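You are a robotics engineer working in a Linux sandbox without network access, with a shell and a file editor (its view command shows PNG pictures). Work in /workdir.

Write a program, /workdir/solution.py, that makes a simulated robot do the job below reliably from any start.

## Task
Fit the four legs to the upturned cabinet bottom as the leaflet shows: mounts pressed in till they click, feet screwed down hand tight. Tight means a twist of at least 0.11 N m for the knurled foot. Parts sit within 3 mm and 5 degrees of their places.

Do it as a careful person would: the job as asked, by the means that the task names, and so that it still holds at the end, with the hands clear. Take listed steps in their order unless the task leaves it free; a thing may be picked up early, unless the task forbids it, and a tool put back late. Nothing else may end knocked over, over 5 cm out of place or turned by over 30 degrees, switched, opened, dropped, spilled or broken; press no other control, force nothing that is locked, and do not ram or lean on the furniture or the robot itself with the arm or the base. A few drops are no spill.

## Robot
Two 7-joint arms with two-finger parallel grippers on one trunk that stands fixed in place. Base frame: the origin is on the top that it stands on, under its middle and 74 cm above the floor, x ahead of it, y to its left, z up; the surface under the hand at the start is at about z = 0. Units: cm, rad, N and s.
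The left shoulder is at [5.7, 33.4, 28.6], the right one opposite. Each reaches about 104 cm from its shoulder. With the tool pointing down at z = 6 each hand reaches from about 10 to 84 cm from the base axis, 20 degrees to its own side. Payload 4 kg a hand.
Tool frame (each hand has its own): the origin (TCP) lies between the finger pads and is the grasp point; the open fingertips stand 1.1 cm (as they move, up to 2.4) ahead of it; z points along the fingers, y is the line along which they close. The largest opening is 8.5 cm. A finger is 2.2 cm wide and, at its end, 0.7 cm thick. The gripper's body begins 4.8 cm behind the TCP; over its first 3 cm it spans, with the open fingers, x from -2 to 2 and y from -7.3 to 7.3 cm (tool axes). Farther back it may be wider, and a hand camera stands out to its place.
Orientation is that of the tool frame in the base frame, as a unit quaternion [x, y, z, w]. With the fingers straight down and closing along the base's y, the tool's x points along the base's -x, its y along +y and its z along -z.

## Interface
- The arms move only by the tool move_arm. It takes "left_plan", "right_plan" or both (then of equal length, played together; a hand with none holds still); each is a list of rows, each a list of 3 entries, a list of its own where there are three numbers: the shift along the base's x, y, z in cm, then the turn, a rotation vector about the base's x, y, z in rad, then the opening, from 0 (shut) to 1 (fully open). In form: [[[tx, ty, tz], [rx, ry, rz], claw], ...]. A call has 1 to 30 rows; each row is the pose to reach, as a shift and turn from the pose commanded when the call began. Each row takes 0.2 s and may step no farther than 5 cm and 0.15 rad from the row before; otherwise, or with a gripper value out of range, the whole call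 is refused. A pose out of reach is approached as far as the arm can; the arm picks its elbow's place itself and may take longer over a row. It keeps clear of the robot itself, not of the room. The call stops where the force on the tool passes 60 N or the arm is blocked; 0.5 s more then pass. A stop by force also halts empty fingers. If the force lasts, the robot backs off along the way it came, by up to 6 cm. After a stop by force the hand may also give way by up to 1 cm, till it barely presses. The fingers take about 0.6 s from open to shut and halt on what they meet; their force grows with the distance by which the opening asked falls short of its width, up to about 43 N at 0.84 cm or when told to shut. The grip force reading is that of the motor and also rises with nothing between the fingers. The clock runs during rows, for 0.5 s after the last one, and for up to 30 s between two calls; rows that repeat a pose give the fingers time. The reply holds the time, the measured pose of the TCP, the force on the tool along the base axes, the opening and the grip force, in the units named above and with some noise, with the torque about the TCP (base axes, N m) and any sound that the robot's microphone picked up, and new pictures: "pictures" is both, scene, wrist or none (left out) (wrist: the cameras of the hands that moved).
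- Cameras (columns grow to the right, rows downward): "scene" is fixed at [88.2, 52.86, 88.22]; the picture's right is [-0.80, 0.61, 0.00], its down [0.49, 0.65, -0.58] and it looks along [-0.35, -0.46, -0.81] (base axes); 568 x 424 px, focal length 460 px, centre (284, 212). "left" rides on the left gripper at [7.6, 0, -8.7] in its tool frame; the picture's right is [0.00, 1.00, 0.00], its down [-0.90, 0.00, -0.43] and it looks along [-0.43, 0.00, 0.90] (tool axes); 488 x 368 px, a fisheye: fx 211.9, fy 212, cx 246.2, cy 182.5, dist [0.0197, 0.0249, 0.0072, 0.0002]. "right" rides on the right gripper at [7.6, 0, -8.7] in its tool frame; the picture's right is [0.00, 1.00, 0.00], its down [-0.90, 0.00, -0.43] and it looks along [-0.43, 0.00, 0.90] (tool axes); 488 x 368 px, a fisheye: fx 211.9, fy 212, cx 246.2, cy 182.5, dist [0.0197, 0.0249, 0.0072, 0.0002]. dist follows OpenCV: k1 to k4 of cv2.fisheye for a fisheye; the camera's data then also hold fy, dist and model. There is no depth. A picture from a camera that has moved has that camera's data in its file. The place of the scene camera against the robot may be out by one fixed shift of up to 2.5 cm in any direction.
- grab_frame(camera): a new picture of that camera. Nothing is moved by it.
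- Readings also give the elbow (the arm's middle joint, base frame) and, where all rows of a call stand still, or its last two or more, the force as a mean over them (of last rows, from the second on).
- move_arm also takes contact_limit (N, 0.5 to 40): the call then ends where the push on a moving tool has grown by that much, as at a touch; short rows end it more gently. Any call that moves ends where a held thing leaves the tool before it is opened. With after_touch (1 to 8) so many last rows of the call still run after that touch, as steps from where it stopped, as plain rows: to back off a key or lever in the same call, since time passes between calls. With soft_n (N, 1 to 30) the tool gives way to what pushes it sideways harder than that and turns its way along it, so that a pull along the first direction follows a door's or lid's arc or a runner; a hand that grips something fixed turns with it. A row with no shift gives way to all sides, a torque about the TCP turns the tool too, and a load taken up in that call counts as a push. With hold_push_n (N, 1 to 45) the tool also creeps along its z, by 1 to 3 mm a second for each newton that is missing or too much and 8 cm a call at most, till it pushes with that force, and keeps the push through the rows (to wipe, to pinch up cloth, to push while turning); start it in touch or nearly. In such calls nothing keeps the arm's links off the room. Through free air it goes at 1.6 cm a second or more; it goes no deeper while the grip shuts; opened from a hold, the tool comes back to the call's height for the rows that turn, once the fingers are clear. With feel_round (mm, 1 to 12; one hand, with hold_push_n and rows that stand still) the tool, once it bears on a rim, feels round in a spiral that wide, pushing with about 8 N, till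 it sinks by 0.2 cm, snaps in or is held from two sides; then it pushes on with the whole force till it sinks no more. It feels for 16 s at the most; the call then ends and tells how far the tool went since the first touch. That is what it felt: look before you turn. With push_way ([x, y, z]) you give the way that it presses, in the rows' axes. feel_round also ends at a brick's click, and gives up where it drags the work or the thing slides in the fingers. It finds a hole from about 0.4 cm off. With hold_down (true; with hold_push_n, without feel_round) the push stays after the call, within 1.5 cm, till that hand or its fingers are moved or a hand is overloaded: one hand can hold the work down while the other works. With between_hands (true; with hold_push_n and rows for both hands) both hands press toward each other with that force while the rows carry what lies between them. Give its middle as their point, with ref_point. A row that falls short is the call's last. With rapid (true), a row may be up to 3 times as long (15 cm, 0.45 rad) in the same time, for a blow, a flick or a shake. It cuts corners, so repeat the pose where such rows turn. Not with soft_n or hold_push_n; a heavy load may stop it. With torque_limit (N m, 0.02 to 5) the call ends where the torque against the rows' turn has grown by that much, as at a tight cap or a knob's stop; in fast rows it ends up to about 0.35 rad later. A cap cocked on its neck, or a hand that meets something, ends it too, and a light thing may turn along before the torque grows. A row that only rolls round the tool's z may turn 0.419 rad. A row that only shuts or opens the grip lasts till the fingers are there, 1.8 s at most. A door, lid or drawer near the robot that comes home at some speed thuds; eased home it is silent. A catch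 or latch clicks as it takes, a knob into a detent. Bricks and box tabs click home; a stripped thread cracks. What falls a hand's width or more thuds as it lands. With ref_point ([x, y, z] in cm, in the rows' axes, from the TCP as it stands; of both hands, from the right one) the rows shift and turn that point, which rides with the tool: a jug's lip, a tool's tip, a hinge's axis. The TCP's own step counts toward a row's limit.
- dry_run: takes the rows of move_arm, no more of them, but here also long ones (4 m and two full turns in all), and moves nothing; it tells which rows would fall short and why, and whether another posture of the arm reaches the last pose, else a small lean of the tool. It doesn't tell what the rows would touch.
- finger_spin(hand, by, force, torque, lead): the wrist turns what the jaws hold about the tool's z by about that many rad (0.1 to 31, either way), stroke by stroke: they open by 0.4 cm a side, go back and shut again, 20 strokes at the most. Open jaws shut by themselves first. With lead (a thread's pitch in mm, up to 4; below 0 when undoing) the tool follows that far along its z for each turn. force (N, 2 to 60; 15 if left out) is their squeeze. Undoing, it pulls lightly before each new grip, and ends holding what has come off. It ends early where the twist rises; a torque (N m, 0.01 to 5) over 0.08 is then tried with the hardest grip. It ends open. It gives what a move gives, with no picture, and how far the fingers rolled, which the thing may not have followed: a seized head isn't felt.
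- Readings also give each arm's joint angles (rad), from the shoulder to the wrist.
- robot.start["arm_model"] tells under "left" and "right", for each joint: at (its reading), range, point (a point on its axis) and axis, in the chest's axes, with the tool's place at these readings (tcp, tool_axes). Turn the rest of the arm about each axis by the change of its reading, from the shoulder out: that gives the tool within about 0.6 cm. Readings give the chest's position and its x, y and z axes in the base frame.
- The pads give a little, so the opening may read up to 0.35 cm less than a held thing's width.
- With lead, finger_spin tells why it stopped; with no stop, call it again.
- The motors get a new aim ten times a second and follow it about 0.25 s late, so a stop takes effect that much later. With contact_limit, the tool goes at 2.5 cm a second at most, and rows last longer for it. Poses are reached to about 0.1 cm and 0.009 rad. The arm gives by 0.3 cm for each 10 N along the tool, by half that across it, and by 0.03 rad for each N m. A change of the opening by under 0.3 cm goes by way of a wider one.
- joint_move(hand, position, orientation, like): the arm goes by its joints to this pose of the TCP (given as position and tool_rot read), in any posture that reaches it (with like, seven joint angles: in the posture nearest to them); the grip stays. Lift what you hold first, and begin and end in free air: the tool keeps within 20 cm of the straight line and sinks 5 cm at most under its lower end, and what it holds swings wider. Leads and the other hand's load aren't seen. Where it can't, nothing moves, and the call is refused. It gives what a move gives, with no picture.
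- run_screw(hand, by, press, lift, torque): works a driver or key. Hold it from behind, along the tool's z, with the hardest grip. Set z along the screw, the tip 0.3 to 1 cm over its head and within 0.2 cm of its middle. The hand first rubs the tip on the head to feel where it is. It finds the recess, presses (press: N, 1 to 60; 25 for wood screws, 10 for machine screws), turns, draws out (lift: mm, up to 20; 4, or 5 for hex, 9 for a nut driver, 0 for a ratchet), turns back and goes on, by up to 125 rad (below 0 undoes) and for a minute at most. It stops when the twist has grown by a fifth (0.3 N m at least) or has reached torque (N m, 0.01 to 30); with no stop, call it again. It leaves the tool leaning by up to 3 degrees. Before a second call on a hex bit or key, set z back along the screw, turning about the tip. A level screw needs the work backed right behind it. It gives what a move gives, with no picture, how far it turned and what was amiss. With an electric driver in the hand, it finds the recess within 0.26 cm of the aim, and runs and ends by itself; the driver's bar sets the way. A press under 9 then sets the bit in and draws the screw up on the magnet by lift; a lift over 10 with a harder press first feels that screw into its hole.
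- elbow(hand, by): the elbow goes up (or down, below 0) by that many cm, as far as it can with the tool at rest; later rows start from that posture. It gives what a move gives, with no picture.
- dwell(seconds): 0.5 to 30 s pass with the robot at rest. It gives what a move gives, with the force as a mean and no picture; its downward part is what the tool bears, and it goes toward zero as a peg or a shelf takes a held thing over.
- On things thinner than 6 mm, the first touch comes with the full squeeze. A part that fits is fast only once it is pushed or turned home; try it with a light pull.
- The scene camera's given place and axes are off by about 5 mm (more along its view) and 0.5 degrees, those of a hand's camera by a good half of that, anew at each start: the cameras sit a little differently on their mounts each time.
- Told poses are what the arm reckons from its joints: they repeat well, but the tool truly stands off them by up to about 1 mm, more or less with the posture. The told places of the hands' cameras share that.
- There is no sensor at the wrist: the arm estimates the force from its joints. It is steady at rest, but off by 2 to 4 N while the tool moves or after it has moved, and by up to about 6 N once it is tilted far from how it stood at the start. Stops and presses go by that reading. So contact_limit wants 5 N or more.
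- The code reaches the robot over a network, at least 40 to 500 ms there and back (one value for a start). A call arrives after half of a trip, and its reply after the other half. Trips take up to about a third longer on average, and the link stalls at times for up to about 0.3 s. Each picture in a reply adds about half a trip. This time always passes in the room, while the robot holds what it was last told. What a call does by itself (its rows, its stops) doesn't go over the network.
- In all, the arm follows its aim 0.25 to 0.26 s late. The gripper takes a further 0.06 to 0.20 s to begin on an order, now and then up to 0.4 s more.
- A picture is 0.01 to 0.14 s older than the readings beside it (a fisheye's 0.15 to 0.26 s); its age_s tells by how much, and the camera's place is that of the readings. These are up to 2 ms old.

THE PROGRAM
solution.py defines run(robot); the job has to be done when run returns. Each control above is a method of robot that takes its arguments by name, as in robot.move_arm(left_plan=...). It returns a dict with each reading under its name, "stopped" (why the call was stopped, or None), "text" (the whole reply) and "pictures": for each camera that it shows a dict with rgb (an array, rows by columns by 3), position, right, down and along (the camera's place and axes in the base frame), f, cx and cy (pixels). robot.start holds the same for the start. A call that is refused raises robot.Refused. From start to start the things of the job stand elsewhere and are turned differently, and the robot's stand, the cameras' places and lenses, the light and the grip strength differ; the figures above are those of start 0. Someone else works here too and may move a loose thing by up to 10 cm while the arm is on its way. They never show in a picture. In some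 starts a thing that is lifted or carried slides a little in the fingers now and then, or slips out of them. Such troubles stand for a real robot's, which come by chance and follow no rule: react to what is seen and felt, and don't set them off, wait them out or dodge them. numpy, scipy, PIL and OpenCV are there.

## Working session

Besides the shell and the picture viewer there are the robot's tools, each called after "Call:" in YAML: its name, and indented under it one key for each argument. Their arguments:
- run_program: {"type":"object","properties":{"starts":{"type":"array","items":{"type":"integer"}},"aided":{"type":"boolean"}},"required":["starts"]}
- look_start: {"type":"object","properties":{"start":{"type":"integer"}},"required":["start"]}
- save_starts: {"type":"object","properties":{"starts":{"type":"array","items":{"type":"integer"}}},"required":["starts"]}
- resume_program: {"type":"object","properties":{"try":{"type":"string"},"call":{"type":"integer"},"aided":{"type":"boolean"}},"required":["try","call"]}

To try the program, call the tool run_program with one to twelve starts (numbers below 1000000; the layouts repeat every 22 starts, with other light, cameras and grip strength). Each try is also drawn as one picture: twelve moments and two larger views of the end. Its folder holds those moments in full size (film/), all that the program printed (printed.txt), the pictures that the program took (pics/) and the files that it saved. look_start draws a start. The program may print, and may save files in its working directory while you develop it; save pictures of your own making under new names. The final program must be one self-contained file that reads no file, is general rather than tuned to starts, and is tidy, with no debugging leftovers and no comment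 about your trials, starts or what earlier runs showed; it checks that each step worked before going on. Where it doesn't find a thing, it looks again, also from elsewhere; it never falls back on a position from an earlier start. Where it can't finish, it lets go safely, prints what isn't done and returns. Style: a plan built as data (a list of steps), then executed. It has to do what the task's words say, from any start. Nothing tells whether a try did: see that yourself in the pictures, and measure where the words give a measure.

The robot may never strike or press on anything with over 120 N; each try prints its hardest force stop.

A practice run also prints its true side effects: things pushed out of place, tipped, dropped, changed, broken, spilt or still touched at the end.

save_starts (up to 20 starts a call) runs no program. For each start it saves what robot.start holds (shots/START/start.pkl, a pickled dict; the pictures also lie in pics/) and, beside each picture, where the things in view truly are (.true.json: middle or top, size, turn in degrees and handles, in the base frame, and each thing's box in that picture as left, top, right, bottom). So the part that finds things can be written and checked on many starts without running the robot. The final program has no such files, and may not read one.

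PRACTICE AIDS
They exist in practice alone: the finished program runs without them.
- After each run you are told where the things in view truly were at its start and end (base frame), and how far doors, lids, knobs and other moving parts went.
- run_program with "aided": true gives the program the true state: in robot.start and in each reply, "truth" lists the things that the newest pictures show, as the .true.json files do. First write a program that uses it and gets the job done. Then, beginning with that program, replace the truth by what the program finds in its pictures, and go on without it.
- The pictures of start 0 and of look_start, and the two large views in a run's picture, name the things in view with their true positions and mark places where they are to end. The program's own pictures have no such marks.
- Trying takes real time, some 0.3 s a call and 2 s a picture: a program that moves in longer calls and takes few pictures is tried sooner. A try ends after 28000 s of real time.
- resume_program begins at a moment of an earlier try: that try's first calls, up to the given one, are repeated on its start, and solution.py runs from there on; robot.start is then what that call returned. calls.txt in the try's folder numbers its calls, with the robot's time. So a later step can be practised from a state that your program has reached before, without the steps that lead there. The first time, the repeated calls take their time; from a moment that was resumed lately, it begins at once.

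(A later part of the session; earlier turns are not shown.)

```bash
cd /workdir && ls && wc -l src/* && cat mk.sh && cat src/1_geometry.py src/2_things.py
```

```text
__pycache__
dev
mk.sh
pics
runs
shots
solution.py
src
start0
truths.txt
v
  165 src/1_geometry.py
  165 src/2_things.py
  154 src/3_views.py
  181 src/4_parts.py
  153 src/5_hand.py
  209 src/6_bench.py
  454 src/7_job.py
 1481 total
#!/bin/bash
cd /workdir; cat src/[0-9]_*.py > solution.py
[ "$1" = final ] || cat dev/hook.py >> solution.py
[ -n "$2" ] && cat "$2" >> solution.py
python -m py_compile solution.py && wc -l solution.py
import contextlib
import functools
import itertools
import math
import re
from dataclasses import dataclass, replace

import cv2
import numpy as np
from scipy import ndimage
from scipy.linalg import block_diag
from scipy.optimize import least_squares
from scipy.spatial.transform import Rotation

# ---------------------------------------------------------------- geometry (cm, rad; poses are 4 x 4)

UP = np.array([0.0, 0.0, 1.0])
DOWN = np.diag([-1.0, 1.0, -1.0])


def rot(vector):
    return Rotation.from_rotvec(vector).as_matrix()


def rot_z(angle):
    return rot([0, 0, angle])


def rotvec(matrix):
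    return Rotation.from_matrix(matrix).as_rotvec()


def pose(position=(0, 0, 0), axes=None):
    result = np.eye(4)
    result[:3, 3] = position
    if axes is not None:
        result[:3, :3] = axes
    return result


def apply(frame, points):
    return np.asarray(points, float) @ frame[:3, :3].T + frame[:3, 3]


def shifted(frame, by):
    return pose(frame[:3, 3] + by, frame[:3, :3])


def nudged(frame, step):
    """The frame shifted by step[:3] and turned by step[3:], both in its own axes."""
    return frame @ pose(step[:3], rot(step[3:6]))


def backed(tool, by):
    return tool @ pose(-by * UP)


def rolled(frame, angle):
    return frame @ pose(axes=rot_z(angle))


def unit(vectors):
    return vectors / (np.linalg.norm(vectors, axis=-1, keepdims=True) + 1e-12)


def angle_between(a, b):
    return math.acos(np.clip(unit(a) @ unit(b), -1, 1))


def heading(frame):
    return math.atan2(frame[1, 0], frame[0, 0])


def tilt(frame):
    return angle_between(frame[:3, 2], UP)


def distance(a, b):
    return float(np.linalg.norm(a[:3, 3] - b[:3, 3]))


def level_distance(a, b):
    return float(np.linalg.norm(a[:2, 3] - b[:2, 3]))


def matched(frame, like):
    """The frame turned about its own z so that its x lies as near as it can to that of the other."""
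    x = like[:3, 0] @ frame[:3, :3]
    return rolled(frame, math.atan2(x[1], x[0]))


def wrap(angle, period=2 * math.pi):
    return (angle + period / 2) % period - period / 2


def circle(radius, corners=32):
    angles = np.arange(corners) * 2 * math.pi / corners
    return radius * np.stack([np.cos(angles), np.sin(angles)], 1)


def rectangle(length, width, x=0.0, y=0.0):
    return np.array([[1, 1], [-1, 1], [-1, -1], [1, -1]]) * [length / 2, width / 2] + [x, y]


def lifted(flat, z):
    flat = np.asarray(flat, float)
    return np.concatenate([flat, np.full(flat.shape[:-1] + (1,), float(z))], -1)


def along_outline(polygon, spacing):
    """Evenly spread points on a counter-clockwise polygon, and the outward normal at each."""
    sides = np.roll(polygon, -1, 0) - polygon
    ends = np.cumsum(np.linalg.norm(sides, axis=1))
    count = 4 * math.ceil(ends[-1] / spacing / 4)
    way = (np.arange(count) + 0.5) * ends[-1] / count
    side = np.searchsorted(ends, way)
    direction = unit(sides[side])
    points = polygon[side] + sides[side] - direction * (ends[side] - way)[:, None]
    return points, direction[:, ::-1] * [1, -1]


class Prism:
    """A convex counter-clockwise polygon, drawn out from one height to another."""

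    def __init__(self, polygon, bottom, top):
        self.polygon, self.bottom, self.top = np.asarray(polygon, float), bottom, top
        walls = unit(np.roll(self.polygon, -1, 0) - self.polygon)[:, ::-1] * [1, -1]
        self.normals = np.vstack([lifted(walls, 0), UP, -UP])
        self.offsets = np.append((walls * self.polygon).sum(1), [top, -bottom])
        self.corners = np.vstack([lifted(self.polygon, bottom), lifted(self.polygon, top)])

    def gap(self, points):
        """How far the points lie outside (below 0: inside)."""
        return (points @ self.normals.T - self.offsets).max(-1)

    def crossed(self, eye, rays):
        slope = rays @ self.normals.T
        reach = (self.offsets - self.normals @ eye) / np.where(np.abs(slope) < 1e-9, 1e-9, slope)
        return np.where(slope < -1e-9, reach, 0).max(1) < np.where(slope < -1e-9, np.inf, reach).min(1)

    def skin(self, spacing):
        ring = np.vstack([along_outline(self.polygon, spacing)[0], self.polygon[::1 + len(self.polygon) // 9]])
        levels = np.linspace(self.bottom, self.top, math.ceil((self.top - self.bottom) / spacing) + 1)
        core = (ring + self.polygon.mean(0)) / 2
        return np.vstack([lifted(ring, z) for z in levels] + [lifted(core, self.bottom), lifted(core, self.top)])

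    def edges(self, spacing):
        """Rows of: a point on an edge, the edge's direction, the normals of its two faces."""
        rows = []
        for z, cap in ((self.bottom, -UP), (self.top, UP)):
            points, normals = along_outline(self.polygon, spacing)
            for point, normal in zip(lifted(points, z), lifted(normals, 0)):
                rows.append([point, np.cross(UP, normal), normal, cap])
        count = max(1, round((self.top - self.bottom) / spacing))
        walls = self.normals[:-2]
        for z in self.bottom + (np.arange(count) + 0.5) * (self.top - self.bottom) / count:
            for point, before, after in zip(lifted(self.polygon, z), np.roll(walls, 1, 0), walls):
                rows.append([point, UP, before, after])
        return np.array(rows)


def box(x0, x1, y0, y1, z0, z1):
    return Prism(rectangle(abs(x1 - x0), abs(y1 - y0), (x0 + x1) / 2, (y0 + y1) / 2), z0, z1)


# ---------------------------------------------------------------- the things and the hand

BOARD_TOP, PANEL_TOP = 0.9, 2.7
PANEL_OUTLINE = rectangle(27.0, 34.4)
LEAFLET_BASE = rectangle(19.3, 42.0)
STATIONS = [(9.2, -11.2), (9.2, 11.2), (-9.2, -11.2), (-9.2, 11.2)]
PEG_SPAN = 3.2
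PANEL_HOLES = np.array([[x, y + side * PEG_SPAN, 0] for x, y in STATIONS for side in (-1, 1)])

# Round the panel's middle: the bench and the job board with its holders, and room kept for the tray beside them.
BOARD = ([box(-80, 80, -100, 100, -20, 0), box(-16.5, 17.5, -44, 44, 0, BOARD_TOP)]
         + [Prism(rectangle(3.8, 3.8, x, y), 0, 3.7) for x, y in ((-12.5, -34.5), (-12.5, -25), (-8, 24), (-8, 33.5))]
         + [Prism(rectangle(8.8, 2.4, x, y), 0, 2.3) for x in (-2.1, 9.7) for y in (-34.5, -25)]
         + [Prism(rectangle(4.8, 4.8, x, y), 0, 2.3) for x in (2, 10.3) for y in (24, 33.5)])
TRAY = [box(-60, 6, -90, -47, 0, 5.2), box(-55, 3, -90, -49.5, 0, 11), box(-55, 3, -90, -52, 0, 15.5)]
ARM_POSTS = [Prism(circle(6.0, 12) + [6, y], 0, 30) for y in (-33, 33)]
LEAFLET = Prism([(9.8, 0), (-3.5, 26.9), (-9.8, 0)], -21.1, 21.1)
LEAFLET_AXES = pose(axes=rot([math.pi / 2, 0, 0]))


def mirrored(quarter):
    """The polygon whose first quadrant has these corners."""
    half = np.vstack([quarter, np.array(quarter)[::-1] * [-1, 1]])
    return np.vstack([half, -half])


@dataclass(eq=False)
class Kind:
    """A kind of part, in its own axes: z up as fitted, origin at its middle."""
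    name: str
    prisms: list        # its solid
    marks: list         # outlines on its top face, +1 if brighter outside and -1 if brighter inside
    darkness: float     # how far brightness helps colour in telling it from the wood
    symmetry: int       # how many turns about z leave it the same (0: all)
    rests: tuple        # the leans about x at which it comes to rest
    tips: tuple         # leans about x and y from which it tips upright when let go
    handles: list       # where the pads may take it: width, heights on its axis, directions in degrees, cost
    seat: float         # height of its middle, when put in, above the middle of what takes it
    entry: float        # how deep it goes in

    def __post_init__(self):
        top = max(prism.top for prism in self.prisms)
        self.corners = np.vstack([prism.corners for prism in self.prisms])
        self.edges = np.vstack([prism.edges(0.3) for prism in self.prisms])
        self.skin = np.vstack([prism.skin(1.0) for prism in self.prisms])
        rows = []
        for polygon, sign in self.marks:
            points, normals = along_outline(polygon, 0.3)
            rows += [[point, np.cross(UP, normal), sign * normal] for point, normal in zip(lifted(points, top), lifted(normals, 0))]
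        self.mark_edges = np.array(rows)

    def silhouette(self, eye):
        """Rows of point, direction and outward normal on the outline as seen from the eye."""
        sight = self.edges[:, 0] - eye
        rim = (self.edges[:, 2] * sight).sum(1) * (self.edges[:, 3] * sight).sum(1) < 0
        edges, sight = self.edges[rim], sight[rim]
        outward = unit(np.cross(edges[:, 1], sight))
        outward *= np.sign((outward * (edges[:, 2] + edges[:, 3])).sum(1))[:, None]
        free = np.abs((unit(sight) * edges[:, 1]).sum(1)) < 0.95
        for prism in self.prisms:
            free &= ~prism.crossed(eye, sight + 0.02 * outward) & ~prism.crossed(eye, sight + 0.15 * outward)
        return np.stack([edges[:, 0], edges[:, 1], outward], 1)[free]

    def height(self, axes):
        """How high its middle lies over what it rests on, when it is turned so."""
        return -(self.corners @ axes[2]).min()

    def seen_marks(self, eye):
        return self.mark_edges[unit(eye - self.mark_edges[:, 0])[:, 2] > 0.3]

    def turns(self):
        count = self.symmetry or 12
        return [pose(axes=rot_z(2 * math.pi * k / count)) for k in range(count)]


THREAD_PITCH, THREAD_LENGTH = 0.4, 1.6
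FOOT_WIDTH, FOOT_RIM = 5.3, 1.3

MOUNT = Kind(
    'mount',
    [Prism(circle(2.0), -0.3, 1.95), Prism(mirrored([(4.27, 0.74), (3.98, 1.22), (1.12, 2.48)]), -0.74, -0.3),
     Prism(circle(0.4, 8) + [PEG_SPAN, 0], -1.95, -0.74), Prism(circle(0.4, 8) - [PEG_SPAN, 0], -1.95, -0.74)],
    marks=[(rectangle(2.35, 2.35), 1)], darkness=0.4, symmetry=2, seat=0.75, entry=1.2,
    rests=(0, 0.52, 1.79, math.pi), tips=((0.75, 0), (0, 0.9)),
    handles=[(4.0, (1.1, 1.35, 1.6, 2.0), range(0, 360, 15), 0), (4.96, (-0.5,), (0, 180), 1.0)])
LEG = Kind(
    'leg',
    [Prism(circle(1.69), -1.95, 4.25), Prism(rectangle(2.2, 2.2), -4.22, -1.95)],
    marks=[(circle(1.22), 1)], darkness=0.0, symmetry=4, seat=3.95, entry=2.25,
    rests=(0, math.pi / 2, math.pi), tips=(),
    handles=[(3.3, (2.0, 0.5, -1.0), range(15, 360, 30), 0), (3.4, (2.0, 0.5, -1.0), range(0, 360, 30), 0.4)])
FOOT = Kind(
    'foot',
    [Prism(circle(2.7), 0.78, 1.87), Prism(circle(2.1), 1.87, 2.0), Prism(circle(1.1, 16), -1.9, 0.78)],
    marks=[(circle(2.11), -1), (circle(1.59), 1)], darkness=0.4, symmetry=0, seat=5.25, entry=1.0,
    rests=(0, 1.05, math.pi), tips=(),
    handles=[(FOOT_WIDTH, (FOOT_RIM, 1.7), range(0, 360, 15), 0), (2.2, (-0.7, -1.2), range(0, 360, 15), 0.6)])
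KINDS = (MOUNT, LEG, FOOT)

FULL_OPENING = 8.5


def fingertip_lead(width):
    """How far the fingertips stand ahead of the TCP at this opening."""
    return math.sqrt(5.715 ** 2 - (width / 2 - 0.55) ** 2) - 3.255


def gripper_solids(width):
    half, tip = width / 2, fingertip_lead(width)
    solids = [box(-2, 2, -3.8, 3.8, -9, -4.8)]
    for side in (-1, 1):
        solids += [box(-1.1, 1.1, side * half, side * (half + 0.75), tip - 1.8, tip),
                   box(-1.1, 1.1, side * half, side * (half + 1.5), tip - 3.8, tip - 1.8),
                   box(-1.95, 1.95, side * (half - 0.3), side * (half + 3.0), tip - 6.5, tip - 3.6),
                   box(-1.95, 1.95, side * min(half - 0.3, 1.6), side * max(half + 3.0, 6.4), -9, tip - 5.5)]
    return solids


@functools.lru_cache(maxsize=None)
def hand_points(width):
    """Points all over the fingers, the gripper, its camera and the wrist, in the tool's axes."""
    bulky = [Prism(circle(4.4, 12), -14, -7.5), Prism(circle(5.2, 12), -36, -14), box(3, 10.5, -3, 3, -14.5, -7)]
    return np.vstack([solid.skin(0.9) for solid in gripper_solids(width)] + [solid.skin(1.8) for solid in bulky])


@dataclass(eq=False)
class Hold:
    """A part between the pads."""
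    kind: Kind
    frame: np.ndarray   # the part's pose in the tool's axes
    width: float
    pitch: float = 0.0  # of the tool off the part's axis
    cost: float = 0.0

    def tool_at(self, frame):
        """The tool's pose when the part has this one."""
        return frame @ np.linalg.inv(self.frame)


def hold_at(kind, width, axes, height, depth=1.0):
    """The hold with the pads at this height on the part's axis, and the fingertips depth past it."""
    tool = pose(height * UP - (fingertip_lead(width) - depth) * axes[:, 2], axes)
    return Hold(kind, np.linalg.inv(tool), width, angle_between(axes[:, 2], -UP))


@functools.lru_cache(maxsize=None)
def holds(kind):
    """All the ways to hold a part in which only the pads touch it."""
    result = []
    pitches = np.radians([0, 8, 16, 24, 35, 45, 55, 65, 75, 85, 95, 102, 110, 120, 135, 150, 165, 180])
    for width, heights, directions, cost in kind.handles:
        fingers = hand_points(round(width + 0.6, 1))
        fingers = fingers[np.linalg.norm(fingers, axis=1) < 9]
        for pitch, turn in itertools.product(np.append(pitches, -pitches[1:-1]), np.radians(directions)):
            axes = rot_z(turn) @ DOWN @ rot([0, pitch, 0])
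            across_pegs = 0.15 * abs(math.cos(turn)) if kind is MOUNT else 0
            for (rank, height), depth in itertools.product(enumerate(heights), (1.0, 0.5)):
                hold = hold_at(kind, width, axes, height, depth)
                points = apply(hold.tool_at(pose()), fingers)
                if min(prism.gap(points).min() for prism in kind.prisms) > 0.2:
                    hold.cost = cost + abs(pitch) + across_pegs + 0.2 * rank + 1.0 - depth
                    result.append(hold)
    return result
```

```bash
cd /workdir && cat src/3_views.py
```

```text
# ---------------------------------------------------------------- pictures

WOOD_TINT = 0.35


class View:
    """A picture of a hand's fisheye camera, with the pixels that the gripper leaves free."""

    def __init__(self, picture, tool, width, mounting):
        u, _, vt = np.linalg.svd(np.stack([picture['right'], picture['down'], picture['along']], 1))
        self.told = pose(picture['position'], u @ vt)
        self.tool = tool
        self.focal = np.array([picture['f'], picture['fy']])
        self.middle = np.array([picture['cx'], picture['cy']])
        self.lens = np.array(picture['dist'], float)
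        self.mount(mounting)

        rgb = np.asarray(picture['rgb'], np.float32)
        rows, columns = np.indices(rgb.shape[:2])
        free = (np.hypot(columns - self.middle[0], rows - self.middle[1]) < 1.1 * self.focal[0]).astype(np.uint8)
        for solid in gripper_solids(width):
            pixels = self.project(apply(tool, solid.skin(1.0)))
            cv2.fillConvexPoly(free, cv2.convexHull(np.round(pixels).astype(np.int32)), 0)
        self.free = cv2.erode(free, np.ones((5, 5), np.uint8), borderValue=0).astype(np.float32)

        # Most of any picture is wood, whose red-to-blue ratio lies a fixed step above that of the grey parts.
        rgb = cv2.GaussianBlur(rgb, (0, 0), 0.6)
        soft = np.log(cv2.GaussianBlur(rgb, (0, 0), 0.8) + 6)
        ratio = soft[..., 0] - soft[..., 2]
        neutral = np.median(ratio[self.free > 0]) - WOOD_TINT
        self.light = rgb.mean(2)
        self.warmth = rgb[..., 0] * math.exp(-neutral / 2) - rgb[..., 2] * math.exp(neutral / 2)
        self.tint = (ratio - neutral) / WOOD_TINT
        glare = 0.4 * np.log(self.light / np.median(self.light[self.free > 0]) + 1e-3).clip(-0.6, 1)
        glare += ((self.light - 175) / 100).clip(0, 1)
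        self.grey = np.clip(np.minimum(1.8 - 2.8 * (self.tint + glare), 3.5 + 2 * self.tint), 0, 1)
        self.soft_grey = cv2.GaussianBlur(self.grey, (0, 0), 1.5)

    def mount(self, mounting):
        self.frame = nudged(self.told, mounting)
        self.eye = self.frame[:3, 3]

    def project(self, points):
        local = (np.asarray(points) - self.eye) @ self.frame[:3, :3]
        radius = np.hypot(local[..., 0], local[..., 1]) + 1e-9
        angle = np.minimum(np.arctan2(radius, local[..., 2]), 1.6)
        bent = angle * np.polyval(np.append(self.lens[::-1], 1), angle ** 2)
        return local[..., :2] * (bent / radius)[..., None] * self.focal + self.middle

    def index(self, pixels):
        whole = np.clip(np.round(pixels).astype(int), 0, np.array(self.free.shape[::-1]) - 1)
        return whole[..., 1], whole[..., 0]

    def sample(self, image, pixels):
        return ndimage.map_coordinates(image, [pixels[..., 1], pixels[..., 0]], order=1, mode='constant')

    def at(self, image, points):
        """The image at these points of the room, and whether the camera has them in sight."""
        pixels = self.project(points)
        return self.sample(image, pixels), self.sample(self.free, pixels) > 0.99

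    def across(self, frame, rows):
        """Pixels of the edge points in rows, and the unit step across each edge in the picture."""
        pixels = self.project(apply(frame, rows[:, 0]))
        along = unit(self.project(apply(frame, rows[:, 0] + 0.01 * rows[:, 1])) - pixels)
        normal = along[:, ::-1] * [1, -1]
        outward = self.project(apply(frame, rows[:, 0] + 0.01 * rows[:, 2])) - pixels
        return pixels, normal * np.sign((normal * outward).sum(1))[:, None]


def find_hole(view, guess, reach):
    """The middle of the dark hole within reach of the guess, on the guess's level; None if there is none."""
    steps = np.arange(-1.1 - reach, 1.101 + reach, 0.05)
    grid = lifted(np.stack(np.meshgrid(steps, steps, indexing='ij'), -1), 0) + guess
    light, seen = view.at(view.light, grid)
    smooth = np.where(seen, ndimage.gaussian_filter(light, 4), np.inf)
    smooth[np.linalg.norm(grid - guess, axis=-1) > reach] = np.inf
    middle = grid.reshape(-1, 3)[np.argmin(smooth)]
    for _ in range(2):
        radius = np.linalg.norm(grid - middle, axis=-1)
        if not seen[radius < 1.1].all():
            return None
        ring = light[(radius > 0.85) & (radius < 1.1)]
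        wood = np.median(ring)
        weight = np.clip((0.82 - light / wood) / 0.15, 0, 1) * (radius < 0.85)
        if np.percentile(ring, 5) < 0.75 * wood or not 0.35 < weight.sum() * 0.05 ** 2 < 1.4:
            return None
        middle = np.tensordot(weight, grid, 2) / weight.sum()
    return middle


def find_outline(views, image, outline, near, reach, yaws):
    """The level pose near a point at which image(view) best rises into the outline, and how well (0 to 1)."""
    cell = 0.3
    steps = np.arange(-reach - 24, reach + 24, cell)
    grid = lifted(np.stack(np.meshgrid(steps, steps, indexing='ij'), -1), 0) + near
    slopes, count = np.zeros(grid.shape[:2] + (2,)), 0
    for view in views:
        level, seen = view.at(image(view), grid)
        seen = ndimage.binary_erosion(seen, iterations=3)[..., None]
        slope = np.stack([ndimage.gaussian_filter(level, 1.3, order=order) for order in ((1, 0), (0, 1))], -1)
        slopes, count = slopes + seen * slope / (np.linalg.norm(slope, axis=-1, keepdims=True) + 0.02), count + seen
    slopes = (slopes / np.maximum(count, 1)).astype(np.float32)
    points, normals = along_outline(outline, 1.0)
    best = (None, -1)
    for yaw in np.radians(yaws):
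        turn = rot_z(yaw)[:2, :2]
        kernel = np.zeros((161, 161, 2), np.float32)
        kernel[tuple(np.round(points @ turn.T / cell).astype(int).T + 80)] = -normals @ turn.T / len(points)
        match = sum(cv2.filter2D(slopes[..., k], -1, kernel[..., k], borderType=cv2.BORDER_CONSTANT) for k in (0, 1))
        match[np.abs(grid - near).max(-1) > reach] = -1
        if match.max() > best[1]:
            best = (pose(grid.reshape(-1, 3)[match.argmax()], rot_z(yaw)), match.max())
    return best


def find_panel(views):
    return find_outline(views, lambda view: np.log(view.light + 10), PANEL_OUTLINE,
                        np.array([52, 0, PANEL_TOP]), 24, np.arange(-90, 90, 1.5))


def find_leaflet(views, panel):
    """It stands between the panel and the robot, and is paler than the wood."""
    return find_outline(views, lambda view: -np.minimum(view.tint, 1.2), LEAFLET_BASE,
                        np.array([panel[0, 3] - 36, panel[1, 3], 0]), 11, np.arange(-30, 30, 1.0))


def fit_holes(views, panel, mounting):
    """Fit the panel's pose and the camera's mounting to the holes. Also gives how many were seen."""
    stiffness = [0.1, 0.1, 0.5, 30, 30, 1] + [1.5] * 3 + [80] * 3
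    sights = []
    for reach in (1.3, 0.5):
        for view in views:
            view.mount(mounting)
        found = [(view, hole, find_hole(view, apply(panel, hole), reach)) for view in views for hole in PANEL_HOLES]
        sights = [(view, hole, view.project(middle)) for view, hole, middle in found if middle is not None]
        if len(sights) < 2:
            break

        def misses(step):
            for view in views:
                view.mount(mounting + step[6:])
            frame = nudged(panel, step)
            errors = [view.project(apply(frame, hole)) - pixel for view, hole, pixel in sights]
            return np.concatenate(errors + [step * stiffness])

        step = least_squares(misses, np.zeros(12), loss='soft_l1', f_scale=0.4, x_scale='jac').x
        panel, mounting = nudged(panel, step), mounting + step[6:]
    for view in views:
        view.mount(mounting)
    errors = [np.linalg.norm(view.project(apply(panel, hole)) - pixel) for view, hole, pixel in sights]
    return panel, mounting, sum(error < 1.5 for error in errors)
```

```bash
cd /workdir && cat src/4_parts.py
```

```text
# ---------------------------------------------------------------- finding parts

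SUPPORTS = (0, 0.9, 1.8, 2.7)   # heights that a loose part may rest on
LIKELY, SURE = 0.45, 0.62       # qualities of a fit


@dataclass(eq=False)
class Part:
    kind: Kind
    frame: np.ndarray
    quality: float = 0.0            # the share of its edges that the pictures bore out
    evidence: float = -math.inf     # how many of them, less those that were missing
    views: tuple = ()

    def gap(self, points):
        local = apply(np.linalg.inv(self.frame), points)
        return np.min([prism.gap(local) for prism in self.kind.prisms], 0)


def eye_in(frame, view):
    return (view.eye - frame[:3, 3]) @ frame[:3, :3]


def match_edges(kind, frame, view, reach, others=()):
    """Look across each model edge in sight for the picture's edge: points, normals, pixels found, strengths."""
    eye = eye_in(frame, view)
    outline, marks = kind.silhouette(eye), kind.seen_marks(eye)
    rows = np.vstack([outline, marks])
    is_mark = np.arange(len(rows)) >= len(outline)
    pixels, normals = view.across(frame, rows)
    usable = np.all([view.sample(view.free, pixels + side * normals) > 0.99 for side in (-1, 1)], 0)
    for other in others:
        eye = eye_in(other.frame, view)
        if angle_between(other.frame[:3, 3] - view.eye, frame[:3, 3] - view.eye) > 0.7:
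            continue
        rays = apply(np.linalg.inv(other.frame) @ frame, rows[:, 0] + 0.25 * rows[:, 2] * ~is_mark[:, None]) - eye
        in_front = np.linalg.norm(eye) < np.linalg.norm(eye_in(frame, view))
        for prism in other.kind.prisms:
            usable &= ~(prism.crossed(eye, rays) & (~is_mark | in_front))
    rows, pixels, normals, is_mark = rows[usable], pixels[usable], normals[usable], is_mark[usable]

    steps = np.arange(-reach - 1.5, reach + 1.51, 0.5)
    probes = pixels[:, None] + steps[:, None] * normals[:, None]
    along = normals[:, None, ::-1] * [1, -1]
    light, warmth = (np.mean([view.sample(image, probes + k * along) for k in (-1, 0, 1)], 0)
                     for image in (view.light, view.warmth))
    profile = np.where(is_mark[:, None], light, warmth + kind.darkness * light)
    scale = np.where(is_mark, 0.25 * light.max(1) + 4, 0.3 * light.max(1) + 4)
    rise = (profile[:, 4:] - profile[:, :-4]) / scale[:, None]
    steps = steps[2:-2]
    peak = 1 + np.argmax((np.minimum(rise, 0.7 + 0.3 * rise) * (1 - 0.4 * (steps / reach) ** 2))[:, 1:-1], 1)
    index = np.arange(len(rows))
    for _ in range(2):
        peak = np.clip(peak + (rise[index, peak + 1] > rise[index, peak]) - (rise[index, peak - 1] > rise[index, peak]),
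                       1, len(steps) - 2)
    before, top, after = (rise[index, peak + k] for k in (-1, 0, 1))
    offset = steps[peak] + 0.25 * np.clip((after - before) / np.maximum(2 * top - before - after, 1e-6), -2, 2)
    return rows[:, 0], normals, pixels + offset[:, None] * normals, np.clip(top, 0, 0.5) * 2


def refine(kind, frame, views, reaches=(6, 4, 3, 2, 2), others=(), anchor=None, slack=(1, 1, 1, 0.5, 0.5, 0.5)):
    """Fit a part's pose to the edges in the views, tied to the anchor by the slack in the part's axes."""
    anchor = frame if anchor is None else anchor
    # With several views, each may sit a fraction of a pixel off, since the arm's told poses are not exact.
    tie = np.diag(np.append(1 / np.array(slack, float) ** 2, np.full(2 * len(views), 10.0 if len(views) > 1 else 1e6)))
    for reach in reaches:
        matches = [(view,) + match_edges(kind, frame, view, reach, others) for view in views]
        strength = np.concatenate([match[4] for match in matches])
        if len(strength) < 25:
            return Part(kind, frame)

        def misses(trial):
            return np.concatenate([((view.project(apply(trial, points)) - found) * normals).sum(1)
                                   for view, points, normals, found, _ in matches])

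        miss = misses(frame)
        slopes = np.hstack([np.stack([(misses(nudged(frame, step)) - miss) / 1e-3 for step in np.eye(6) * 1e-3], 1),
                            block_diag(*[match[2] for match in matches])])
        away = np.linalg.inv(anchor) @ frame
        away = np.concatenate([away[:3, 3], rotvec(away[:3, :3]), np.zeros(2 * len(views))])
        step = np.zeros(len(away))
        for width in (reach, reach / 2, reach / 3, reach / 3):
            weight = strength / (1 + ((miss + slopes @ step) / width) ** 2) ** 2
            step = -np.linalg.solve(slopes.T * weight @ slopes + tie, slopes.T * weight @ miss + tie @ away)
        frame = nudged(frame, step)
    agreement = strength * np.exp(-((miss + slopes @ step) / 0.8) ** 2)
    return Part(kind, frame, agreement.mean(), (agreement - 0.4).sum(), tuple(views))


def best_views(views, point, count):
    """The nearest views that show the point, from sides as different as can be."""
    probes = point + np.vstack([np.eye(3), -np.eye(3)]) * 2
    worth = {view: view.at(view.free, probes)[1].mean() ** 2 / np.linalg.norm(view.eye - point) for view in views}
    chosen = []
    while len(chosen) < count and max(worth.values(), default=0) > 0.006:
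        chosen.append(max(worth, key=worth.get))
        worth = {view: value * min(1, 0.4 + 2 * angle_between(view.eye - point, chosen[-1].eye - point))
                 for view, value in worth.items() if view is not chosen[-1]}
    return chosen


def rough_poses(kind, lean, spot, views):
    """The two poses with this lean near the spot whose outlines best part grey from wood, with their scores."""
    steps = np.arange(-3.0, 3.1, 0.6)
    span = 2 * math.pi / (kind.symmetry or 24) if abs(math.sin(lean)) < 0.1 else 2 * math.pi
    ranked = []
    for yaw in np.arange(0, span - 0.01, math.pi / 12):
        axes = rot_z(yaw) @ rot([lean, 0, 0])
        places = np.array(list(itertools.product(steps + spot[0], steps + spot[1], SUPPORTS))) + kind.height(axes) * UP
        frame = pose(places.mean(0), axes)
        total, weight = np.zeros(len(places)), np.full(len(places), 15.0)
        for view in views:
            pixels, normals = view.across(frame, kind.silhouette(eye_in(frame, view))[::2])
            pixels = pixels + (view.project(places) - view.project(frame[:3, 3]))[:, None]
            inner, outer = (view.index(pixels + side * normals) for side in (-2, 2))
            usable = view.free[inner] * view.free[outer]
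            total += ((view.soft_grey[inner] - 0.7 * view.soft_grey[outer]) * usable).sum(1)
            weight += usable.sum(1)
        ranked.append(((total / weight).max(), pose(places[np.argmax(total / weight)], axes)))
    return sorted(ranked, key=lambda entry: -entry[0])[:2]


def polish(part, views, others=(), **tie):
    """Refine a part's pose; a leg shows its turn at the tenon alone, so it is tried at several."""
    turns = np.radians([0, 22, 45, 67]) if part.kind is LEG else [0]
    fits = [refine(part.kind, rolled(part.frame, turn), views, (4, 3, 2, 2, 2), others, **tie) for turn in turns]
    return max(fits, key=lambda fit: fit.quality)


def identify(spot, views, others):
    """The part that best explains what the views show at the spot, or None."""
    views = best_views(views, spot, 4)
    if len(views) < 2:
        return None
    rough = [(score, kind, frame) for kind in KINDS for lean in kind.rests
             for score, frame in rough_poses(kind, lean, spot, views[:3])]
    least = max(0.35, max(score for score, _, _ in rough) - 0.2)
    parts = [refine(kind, frame, views, others=others) for score, kind, frame in rough if score > least]
    parts = [part for part in parts if -0.6 < apply(part.frame, part.kind.corners)[:, 2].min() < PANEL_TOP + 0.7]
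    if not parts:
        return None
    return polish(max(parts, key=lambda part: part.evidence), views, others)


def find_parts(views, low, high, known, taken):
    """The parts between two corners of the bench besides the known ones, and grey spots that are unexplained.

    Room that looks grey from all sides is explained piece by piece; taken(points) tells where no part can be."""
    cell = 0.7
    axes = [np.arange(a, b, cell) for a, b in zip(low, high)] + [np.arange(1.2, 12, cell)]
    voxels = np.stack(np.meshgrid(*axes, indexing='ij'), -1)
    grey, seen = np.zeros(voxels.shape[:3]), np.zeros(voxels.shape[:3])
    for view in views:
        value, in_sight = view.at(view.grey, voxels)
        in_sight &= np.linalg.norm(voxels - view.eye, axis=-1) < 48
        grey += value * in_sight
        seen += in_sight
    solid = (seen >= 2) & (grey > 0.75 * seen)
    solid[solid] = ~taken(voxels[solid])
    for part in known:
        solid[solid] = part.gap(voxels[solid]) > 1.2
    parts, spots = [], []
    for _ in range(30):
        lumps = ndimage.label(solid)[0]
        solid &= np.isin(lumps, lumps[voxels[..., 2] < 5.5])
        bulk = ndimage.gaussian_filter(solid.sum(2) * cell, 1.5)
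        if bulk.max() < 0.7:
            break
        apart = np.linalg.norm(voxels[..., :2] - voxels[:, :, 0, :2].reshape(-1, 2)[bulk.argmax()], axis=-1)
        spot = voxels[solid & (apart < 3)].mean(0)
        part = identify(spot, views, known + parts)
        solid &= apart > 2
        if (part and part.quality > LIKELY and not taken(part.frame[:3, 3])
                and all(distance(part.frame, other.frame) > 2.5 for other in known + parts)):
            parts.append(part)
            solid[solid] = part.gap(voxels[solid]) > 1.2
        else:
            spots.append(spot)
    return parts, spots
```

```bash
cd /workdir && cat src/5_hand.py src/6_bench.py
```

```text
# ---------------------------------------------------------------- the hands

class Trouble(Exception):
    """Something went wrong that another look and another go may mend."""


class Hand:
    ROLL_RANGE = 2.7                                        # of the wrist, either way, that plans may use
    USUAL_POSTURE = [-0.3, 0.2, -0.3, 1.55, 0.1, 1.5, 0.0]

    def __init__(self, robot, name, side):
        self.robot, self.name, self.side = robot, name, side
        model = robot.start['arm_model'][name]
        chain = np.array([model['point'][k] for k in (1, 3, 5)] + [model['tcp']])
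        self.shoulder = chain[0] + robot.start['chest position']
        self.upper_arm, self.forearm, self.hand_length = np.linalg.norm(np.diff(chain, axis=0), axis=1)
        self.mounting = np.zeros(6)     # the camera's true place against its told one
        self.claw = 1.0
        self.load = None                # the hold on a part, if there is one
        self.latched = None             # whether a mount was last heard to snap in or to pop out
        self.read(robot.start)

    def read(self, reply):
        self.reply = reply
        axes = Rotation.from_quat(reply[self.name + '_tool_rot']).as_matrix()
        self.tool = pose(reply[self.name + '_position'], axes)
        self.width = reply[self.name + '_opening']
        self.joints = reply[self.name + '_joint angles']
        self.twist = reply[self.name + '_moment'][2]
        for sound in re.findall('snap|pop', ' '.join(re.findall('heard:.*', reply['text']))):
            self.latched = sound == 'snap'
        return reply

    def wrist(self, tool):
        return apply(tool, -self.hand_length * UP)

    def elbow(self, tool):
        """Roughly where the elbow is with the tool at this pose; None if the arm can't get there."""
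        wrist = self.wrist(tool)
        span = np.linalg.norm(wrist - self.shoulder)
        if not 26 < span < self.upper_arm + self.forearm - 0.9:
            return None
        way = (wrist - self.shoulder) / span
        along = (span ** 2 + self.upper_arm ** 2 - self.forearm ** 2) / (2 * span)
        elbow = self.shoulder + along * way + math.sqrt(self.upper_arm ** 2 - along ** 2) * unit(UP - way[2] * way)
        return elbow if angle_between(wrist - elbow, tool[:3, 2]) < 2.02 else None

    def easy_turn(self, tool):
        """The turn about the vertical at which the wrist is in the middle of its range there."""
        x, y, _ = self.wrist(tool) - self.shoulder
        return self.side * (math.pi - 0.3) + math.atan2(y, max(x, 30))

    def upright(self, position):
        """The tool's pose there with the fingers down and the wrist at ease."""
        return pose(position, rot_z(self.easy_turn(pose(position, DOWN))) @ DOWN)

    def split(self, tool, near=None):
        """An orientation as a lean from straight down and a turn about the vertical."""
        near = self.easy_turn(tool) if near is None else near
        lean = unit(np.cross(-UP, tool[:3, 2])) * angle_between(-UP, tool[:3, 2])
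        return lean, near + wrap(heading(rot(-lean) @ tool[:3, :3] @ DOWN) - near)

    def roll(self, tool):
        return abs(self.split(tool)[1] - self.easy_turn(tool))

    def is_wound_up(self):
        """Whether the shoulder or the wrist has gone over into a posture that reaches less."""
        return abs(self.joints[0]) > 1.65 or abs(self.joints[4]) > 2.0 or self.joints[5] < 0

    def unwind(self):
        """Go by the joints to the usual posture for the present pose, unless the robot finds no way."""
        with contextlib.suppress(self.robot.Refused):
            self.read(self.robot.joint_move(hand=self.name, position=self.reply[self.name + '_position'],
                                            orientation=self.reply[self.name + '_tool_rot'], like=self.USUAL_POSTURE))

    def path(self, stops, step=4.0, swing=0.13):
        """Poses in small steps from the first stop through the others, with the wrist kept off its ends."""
        poses = []
        wound = self.side * self.joints[6] if stops[0] is self.tool else 0
        lean, turn = self.split(stops[0], self.easy_turn(stops[0]) - wound)
        for start, goal in zip(stops, stops[1:]):
            new_lean, new_turn = self.split(goal, turn)
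            if abs(new_turn - turn) > 0.3 or level_distance(start, goal) > 8:
                new_turn = self.split(goal)[1]
            count = max(1, math.ceil(max(distance(start, goal) / step,
                                         (np.linalg.norm(new_lean - lean) + abs(new_turn - turn)) / swing)))
            for t in np.arange(1, count + 1) / count:
                poses.append(pose((1 - t) * start[:3, 3] + t * goal[:3, 3],
                                  rot((1 - t) * lean + t * new_lean) @ rot_z((1 - t) * turn + t * new_turn) @ DOWN))
            poses.append(goal)
            lean, turn = new_lean, new_turn
        return poses

    def rows(self, poses):
        position, axes = self.tool[:3, 3], self.tool[:3, :3]
        return {self.name + '_plan': [[(frame[:3, 3] - position).tolist(), rotvec(frame[:3, :3] @ axes.T).tolist(),
                                       self.claw] for frame in poses]}

    def can_go(self, stops):
        try:
            return 'fall short' not in self.robot.dry_run(**self.rows(self.path([self.tool, *stops], 30, 0.9)))['text']
        except self.robot.Refused:
            return False

    def play(self, poses, **options):
        """Run through the poses in one call, and tell why it stopped early, if it did."""
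        stopped = self.read(self.robot.move_arm(**self.rows(poses), **options))['stopped']
        self.check_load()
        return stopped

    def check_load(self):
        if self.load and self.width < self.load.width - 1.2:
            name, self.load = self.load.kind.name, None
            raise Trouble(f'the {name} slipped out of the {self.name} hand')

    def move(self, *stops, step=4.0):
        """Go through the stops in free air."""
        poses = self.path([self.tool, *stops], step)
        for first in range(0, len(poses), 30):
            stopped = self.play(poses[first:first + 30])
            if stopped:
                raise Trouble(f'the {self.name} arm was stopped: {stopped}')
        if distance(self.tool, stops[-1]) > 1.0:
            raise Trouble(f'the {self.name} arm fell short')

    def settle(self, goal):
        """Take up the last millimetre to the goal."""
        for _ in range(3):
            self.move(goal)
            if distance(self.tool, goal) < 0.04 and np.linalg.norm(rotvec(self.tool[:3, :3] @ goal[:3, :3].T)) < 0.005:
                break

    def feel(self, goal, force, step=0.5):
        """Go slowly toward the goal, and tell whether something was touched on the way."""
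        step = max(step, distance(self.tool, goal) / 28)
        return bool(self.play(self.path([self.tool, goal], step), contact_limit=force))

    def set_fingers(self, width):
        self.claw = min(1.0, width / FULL_OPENING)
        self.play([self.tool] * 3)

    def still_holds(self):
        try:
            self.set_fingers(0)
        except Trouble:
            return False
        return True

    def look(self):
        self.play([self.tool], pictures='wrist')
        return View(self.reply['pictures'][self.name], self.tool, round(self.width, 1), self.mounting)


# ---------------------------------------------------------------- the bench as it is known, and ways across it

CRUISE = 11.0           # the least height for anything that crosses the bench, so that it passes over a standing leg
STAND_OFF = 5.0         # how far behind the grip the hand has a last look
FINGER_ROOM = 1.6       # how much wider than a part the fingers open
MAX_PITCH = 0.45        # a part that is held farther off its axis is stood up and taken anew
STAND_SPOTS = [(0, 0), (7, 0), (0, -8), (0, 8), (-5, 0)]
BELOW = {LEG: MOUNT, FOOT: LEG}


class Bench:
    def __init__(self):
        self.panel = pose([52, 0, PANEL_TOP])   # the middle of the work space, until the panel has been seen
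        self.board = None
        self.leaflet = None
        self.loose = []
        self.fitted = {}    # (kind, station) to the part's pose in the panel's axes

    def station(self, number):
        return self.panel @ pose(lifted(STATIONS[number], 0), rot_z(math.pi / 2))

    def fitted_part(self, kind, number):
        return Part(kind, self.panel @ self.fitted[kind, number])

    def parts(self, without=()):
        return ([part for part in self.loose if part not in without]
                + [self.fitted_part(*key) for key in self.fitted if key not in without])

    def missing(self):
        """Whether some part is neither fitted nor surely found."""
        kinds = [kind for kind, _ in self.fitted] + [part.kind for part in self.loose if part.quality > SURE]
        return any(kinds.count(kind) < len(STATIONS) for kind in KINDS)

    def scenery(self):
        """Pose and shape of what stands on the bench besides the job."""
        things = [(pose(), post) for post in ARM_POSTS]
        if self.board is not None:
            things += [(self.board, prism) for prism in TRAY]
        if self.leaflet is not None:
            things.append((self.leaflet @ LEAFLET_AXES, LEAFLET))
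        return things

    def in_scenery(self, points):
        return np.any([prism.gap(apply(np.linalg.inv(frame), points)) < -0.5 for frame, prism in self.scenery()], 0)

    def solids(self, without=()):
        solids = [(self.panel, Prism(PANEL_OUTLINE, -1.8, 0))] + self.scenery()
        if self.board is not None:
            solids += [(self.board, prism) for prism in BOARD]
        solids += [(part.frame, prism) for part in self.parts(without) for prism in part.kind.prisms]
        return [(np.linalg.inv(frame), prism, apply(frame, prism.corners)) for frame, prism in solids]

    def base(self, kind, number):
        """The pose of what takes a part at a station: the pair of holes, the mount or the leg."""
        return self.station(number) if kind is MOUNT else self.fitted_part(BELOW[kind], number).frame

    def stands(self, hold, most_lean):
        """Poses in which a held part can be left on the middle of the panel, each with a cost.

        The more upright the better; one that lies is best taken up again from the side, where the arms have room."""
        kind, result = hold.kind, []
        leans = [(lean, 0) for lean in kind.rests] + list(kind.tips)
        leans = sorted({(sign * x, sign * y) for x, y in leans for sign in (1, -1) if x + y < most_lean})
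        pads_level = rot_z(0 if kind is MOUNT else -math.atan2(hold.frame[1, 1], hold.frame[1, 0]))
        for lean, yaw in itertools.product(leans, np.arange(12) * math.pi / 6):
            axes = rot_z(yaw) @ rot([*lean, 0]) @ pads_level
            cost = math.hypot(*lean)
            if cost > 1:
                cost += abs(axes[0, 2 if cost < 3 else 0])
            result += [(self.panel @ pose([x, y, kind.height(axes)], axes), cost) for x, y in STAND_SPOTS]
        return result


def seats(kind, base, lift=0.0):
    """The poses in which a part is home on its base, or lifted above that."""
    return [base @ pose((kind.seat + lift) * UP) @ turn for turn in kind.turns()]


def room(solids, points):
    """The least gap between the points and the solids, as far as it is under 2 cm."""
    least = 2.0
    low, high = points.min(0), points.max(0)
    for inverse, prism, corners in solids:
        near, far = corners.min(0) - 2, corners.max(0) + 2
        if (near < high).all() and (far > low).all():
            close = points[((points > near) & (points < far)).all(1)]
            least = min(least, prism.gap(apply(inverse, close)).min(initial=2.0))
    return least


def body_points(width, load=None):
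    points = hand_points(round(width, 1))
    return np.vstack([points, apply(load.frame, load.kind.skin)]) if load else points


def arm_room(hand, solids, tools, body):
    """The least gap round hand, load and forearm at these poses; below 0 if one of them is out of reach."""
    least = 2.0
    for tool in tools:
        elbow = hand.elbow(tool)
        if elbow is None:
            return -9.0
        forearm = np.linspace(hand.wrist(tool), elbow, 12)
        forearm = (forearm[:, None] + 6 * np.vstack([np.eye(3), -np.eye(3)])).reshape(-1, 3)
        least = min(least, room(solids, apply(tool, body)), room(solids, forearm))
        if least < 0:
            break
    return least


def find_route(hand, bench, start, goal, body):
    """Stops that lead up, across and down to the goal, clear of everything; None if there are none."""
    def raised(frame, z, x=None):
        return pose([frame[0, 3] if x is None else x, frame[1, 3], max(z, frame[2, 3])], frame[:3, :3])

    lowest = max(start[2, 3], goal[2, 3])
    if level_distance(start, goal) > 12:
        lowest = CRUISE - min((body @ frame[2, :3]).min() for frame in (start, goal))
    middle, solids = bench.panel[0, 3], bench.solids()
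    for z in lowest + np.array([0, 3, 6, 10, 15, 21]):
        if arm_room(hand, solids, hand.path([raised(goal, z), goal], 2.5), body) < 0.15:
            return None
        for via in ([], [start], [goal], [start, goal]):
            stops = [raised(start, z)] + [raised(frame, z, middle) for frame in via] + [raised(goal, z)]
            if arm_room(hand, solids, hand.path(stops, 3.0, 0.25)[1:-2], body) > 1.5:
                return [stop for stop in stops if min(distance(stop, start), distance(stop, goal)) > 0.01] + [goal]
    return None


def placings(hand, solids, homes, load):
    """Of the homes (pose and cost) for the load, those that the hand can serve, the cheapest first."""
    options = []
    for home, cost in homes:
        tool = load.tool_at(home)
        lean = angle_between(tool[:3, 2], -UP)
        if lean < 1.6 and hand.elbow(tool) is not None and hand.roll(tool) < hand.ROLL_RANGE:
            options.append((cost + 0.3 * lean + 0.05 * hand.roll(tool) ** 2, home, tool))
    for _, home, tool in sorted(options, key=lambda option: option[0]):
        leaving, coming = [tool, backed(tool, STAND_OFF)], [shifted(tool, z * UP) for z in (1, 4, 8)]
        if (arm_room(hand, solids, [tool], body_points(load.width)) > 0.25
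                and arm_room(hand, solids, leaving, body_points(load.width + FINGER_ROOM)) > 0.4
                and arm_room(hand, solids, coming, body_points(load.width, load)) > 0.4):
            yield home, tool


def deliveries(hand, bench, load, number):
    """Ways to bring a load to its station: a pose over the bare panel, stops on to beside the seat, and the last pose."""
    kind = load.kind
    poised = [(seat, 0) for seat in seats(kind, bench.base(kind, number), kind.entry)]
    for home, tool in placings(hand, bench.solids([(BELOW.get(kind), number)]), poised, load):
        ahead = unit(tool[:3, 0] * [1, 1, 0])
        beside = shifted(tool, 3 * UP - 6.5 * ahead)
        middle = shifted(tool, (bench.panel - home)[:3, 3] * [1, 1, 0] - 3.25 * ahead)
        middle[2, 3] = max(beside[2, 3], CRUISE + 4)
        body = body_points(load.width, load)
        onward = arm_room(hand, bench.solids(), [middle], body) > 0.5 and find_route(hand, bench, middle, beside, body)
        if onward:
            yield middle, onward, tool


def hold_options(hand, solids, part, most_pitch):
    """The holds on a loose part that leave room all round, the best first."""
    options = []
    for hold in holds(part.kind):
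        tool = hold.tool_at(part.frame)
        lean, slant = angle_between(tool[:3, 2], -UP), abs(tool[2, 1])
        if hold.pitch < most_pitch and lean < 1.15 and slant < 0.65:
            roll = hand.roll(tool)
            strain = 0.3 * lean + 0.3 * slant + 0.015 * roll ** 2 + (roll > hand.ROLL_RANGE)
            options.append((hold.cost + strain, hold, tool))
    ready = []
    for cost, hold, tool in sorted(options, key=lambda option: option[0]):
        while ready and ready[0][0] <= cost:
            yield ready.pop(0)[1]
        coming = [backed(tool, back) for back in (0, STAND_OFF / 2, STAND_OFF)]
        gap = arm_room(hand, solids, coming, body_points(hold.width + FINGER_ROOM))
        if gap > 0.2:
            leaving = [shifted(tool, z * UP) for z in (0.2, 3, 7, 11)]
            gap = min(gap, arm_room(hand, solids, leaving, body_points(hold.width)))
        if gap > 0.2:
            ready = sorted(ready + [(cost + 0.4 * max(0, 1.2 - gap) ** 2, hold)], key=lambda option: option[0])
    for _, hold in ready:
        yield hold


def hold_plans(hands, bench, part, number):
    """Ways to take a part, the best first: the hand, the hold, and stands for it (None: straight to the station)."""
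    def direct(hand):
        for hold in hold_options(hand, around, part, MAX_PITCH):
            if any(deliveries(hand, bench, hold, number)):
                yield hand, hold, None

    def by_stand(hand, most_lean):
        for hold in hold_options(hand, around, part, math.inf):
            stands = bench.stands(hold, most_lean)
            if any(placings(hand, around, stands, hold)):
                yield hand, hold, stands

    around, lean = bench.solids([part]), tilt(part.frame)
    aside, station_aside = (frame[1, 3] - bench.panel[1, 3] for frame in (part.frame, bench.station(number)))
    hands = sorted(hands, key=lambda hand: -hand.side * (aside + station_aside))
    near = [hand for hand in hands if hand.side * aside > -18]
    for group in (near, [hand for hand in hands if hand not in near]):
        ways = [direct(hand) for hand in group]
        ways += [by_stand(hand, most) for most in (max(0.1, lean - 0.4), lean + 0.4) for hand in group]
        for way in ways:
            yield from itertools.islice(way, 25)
```

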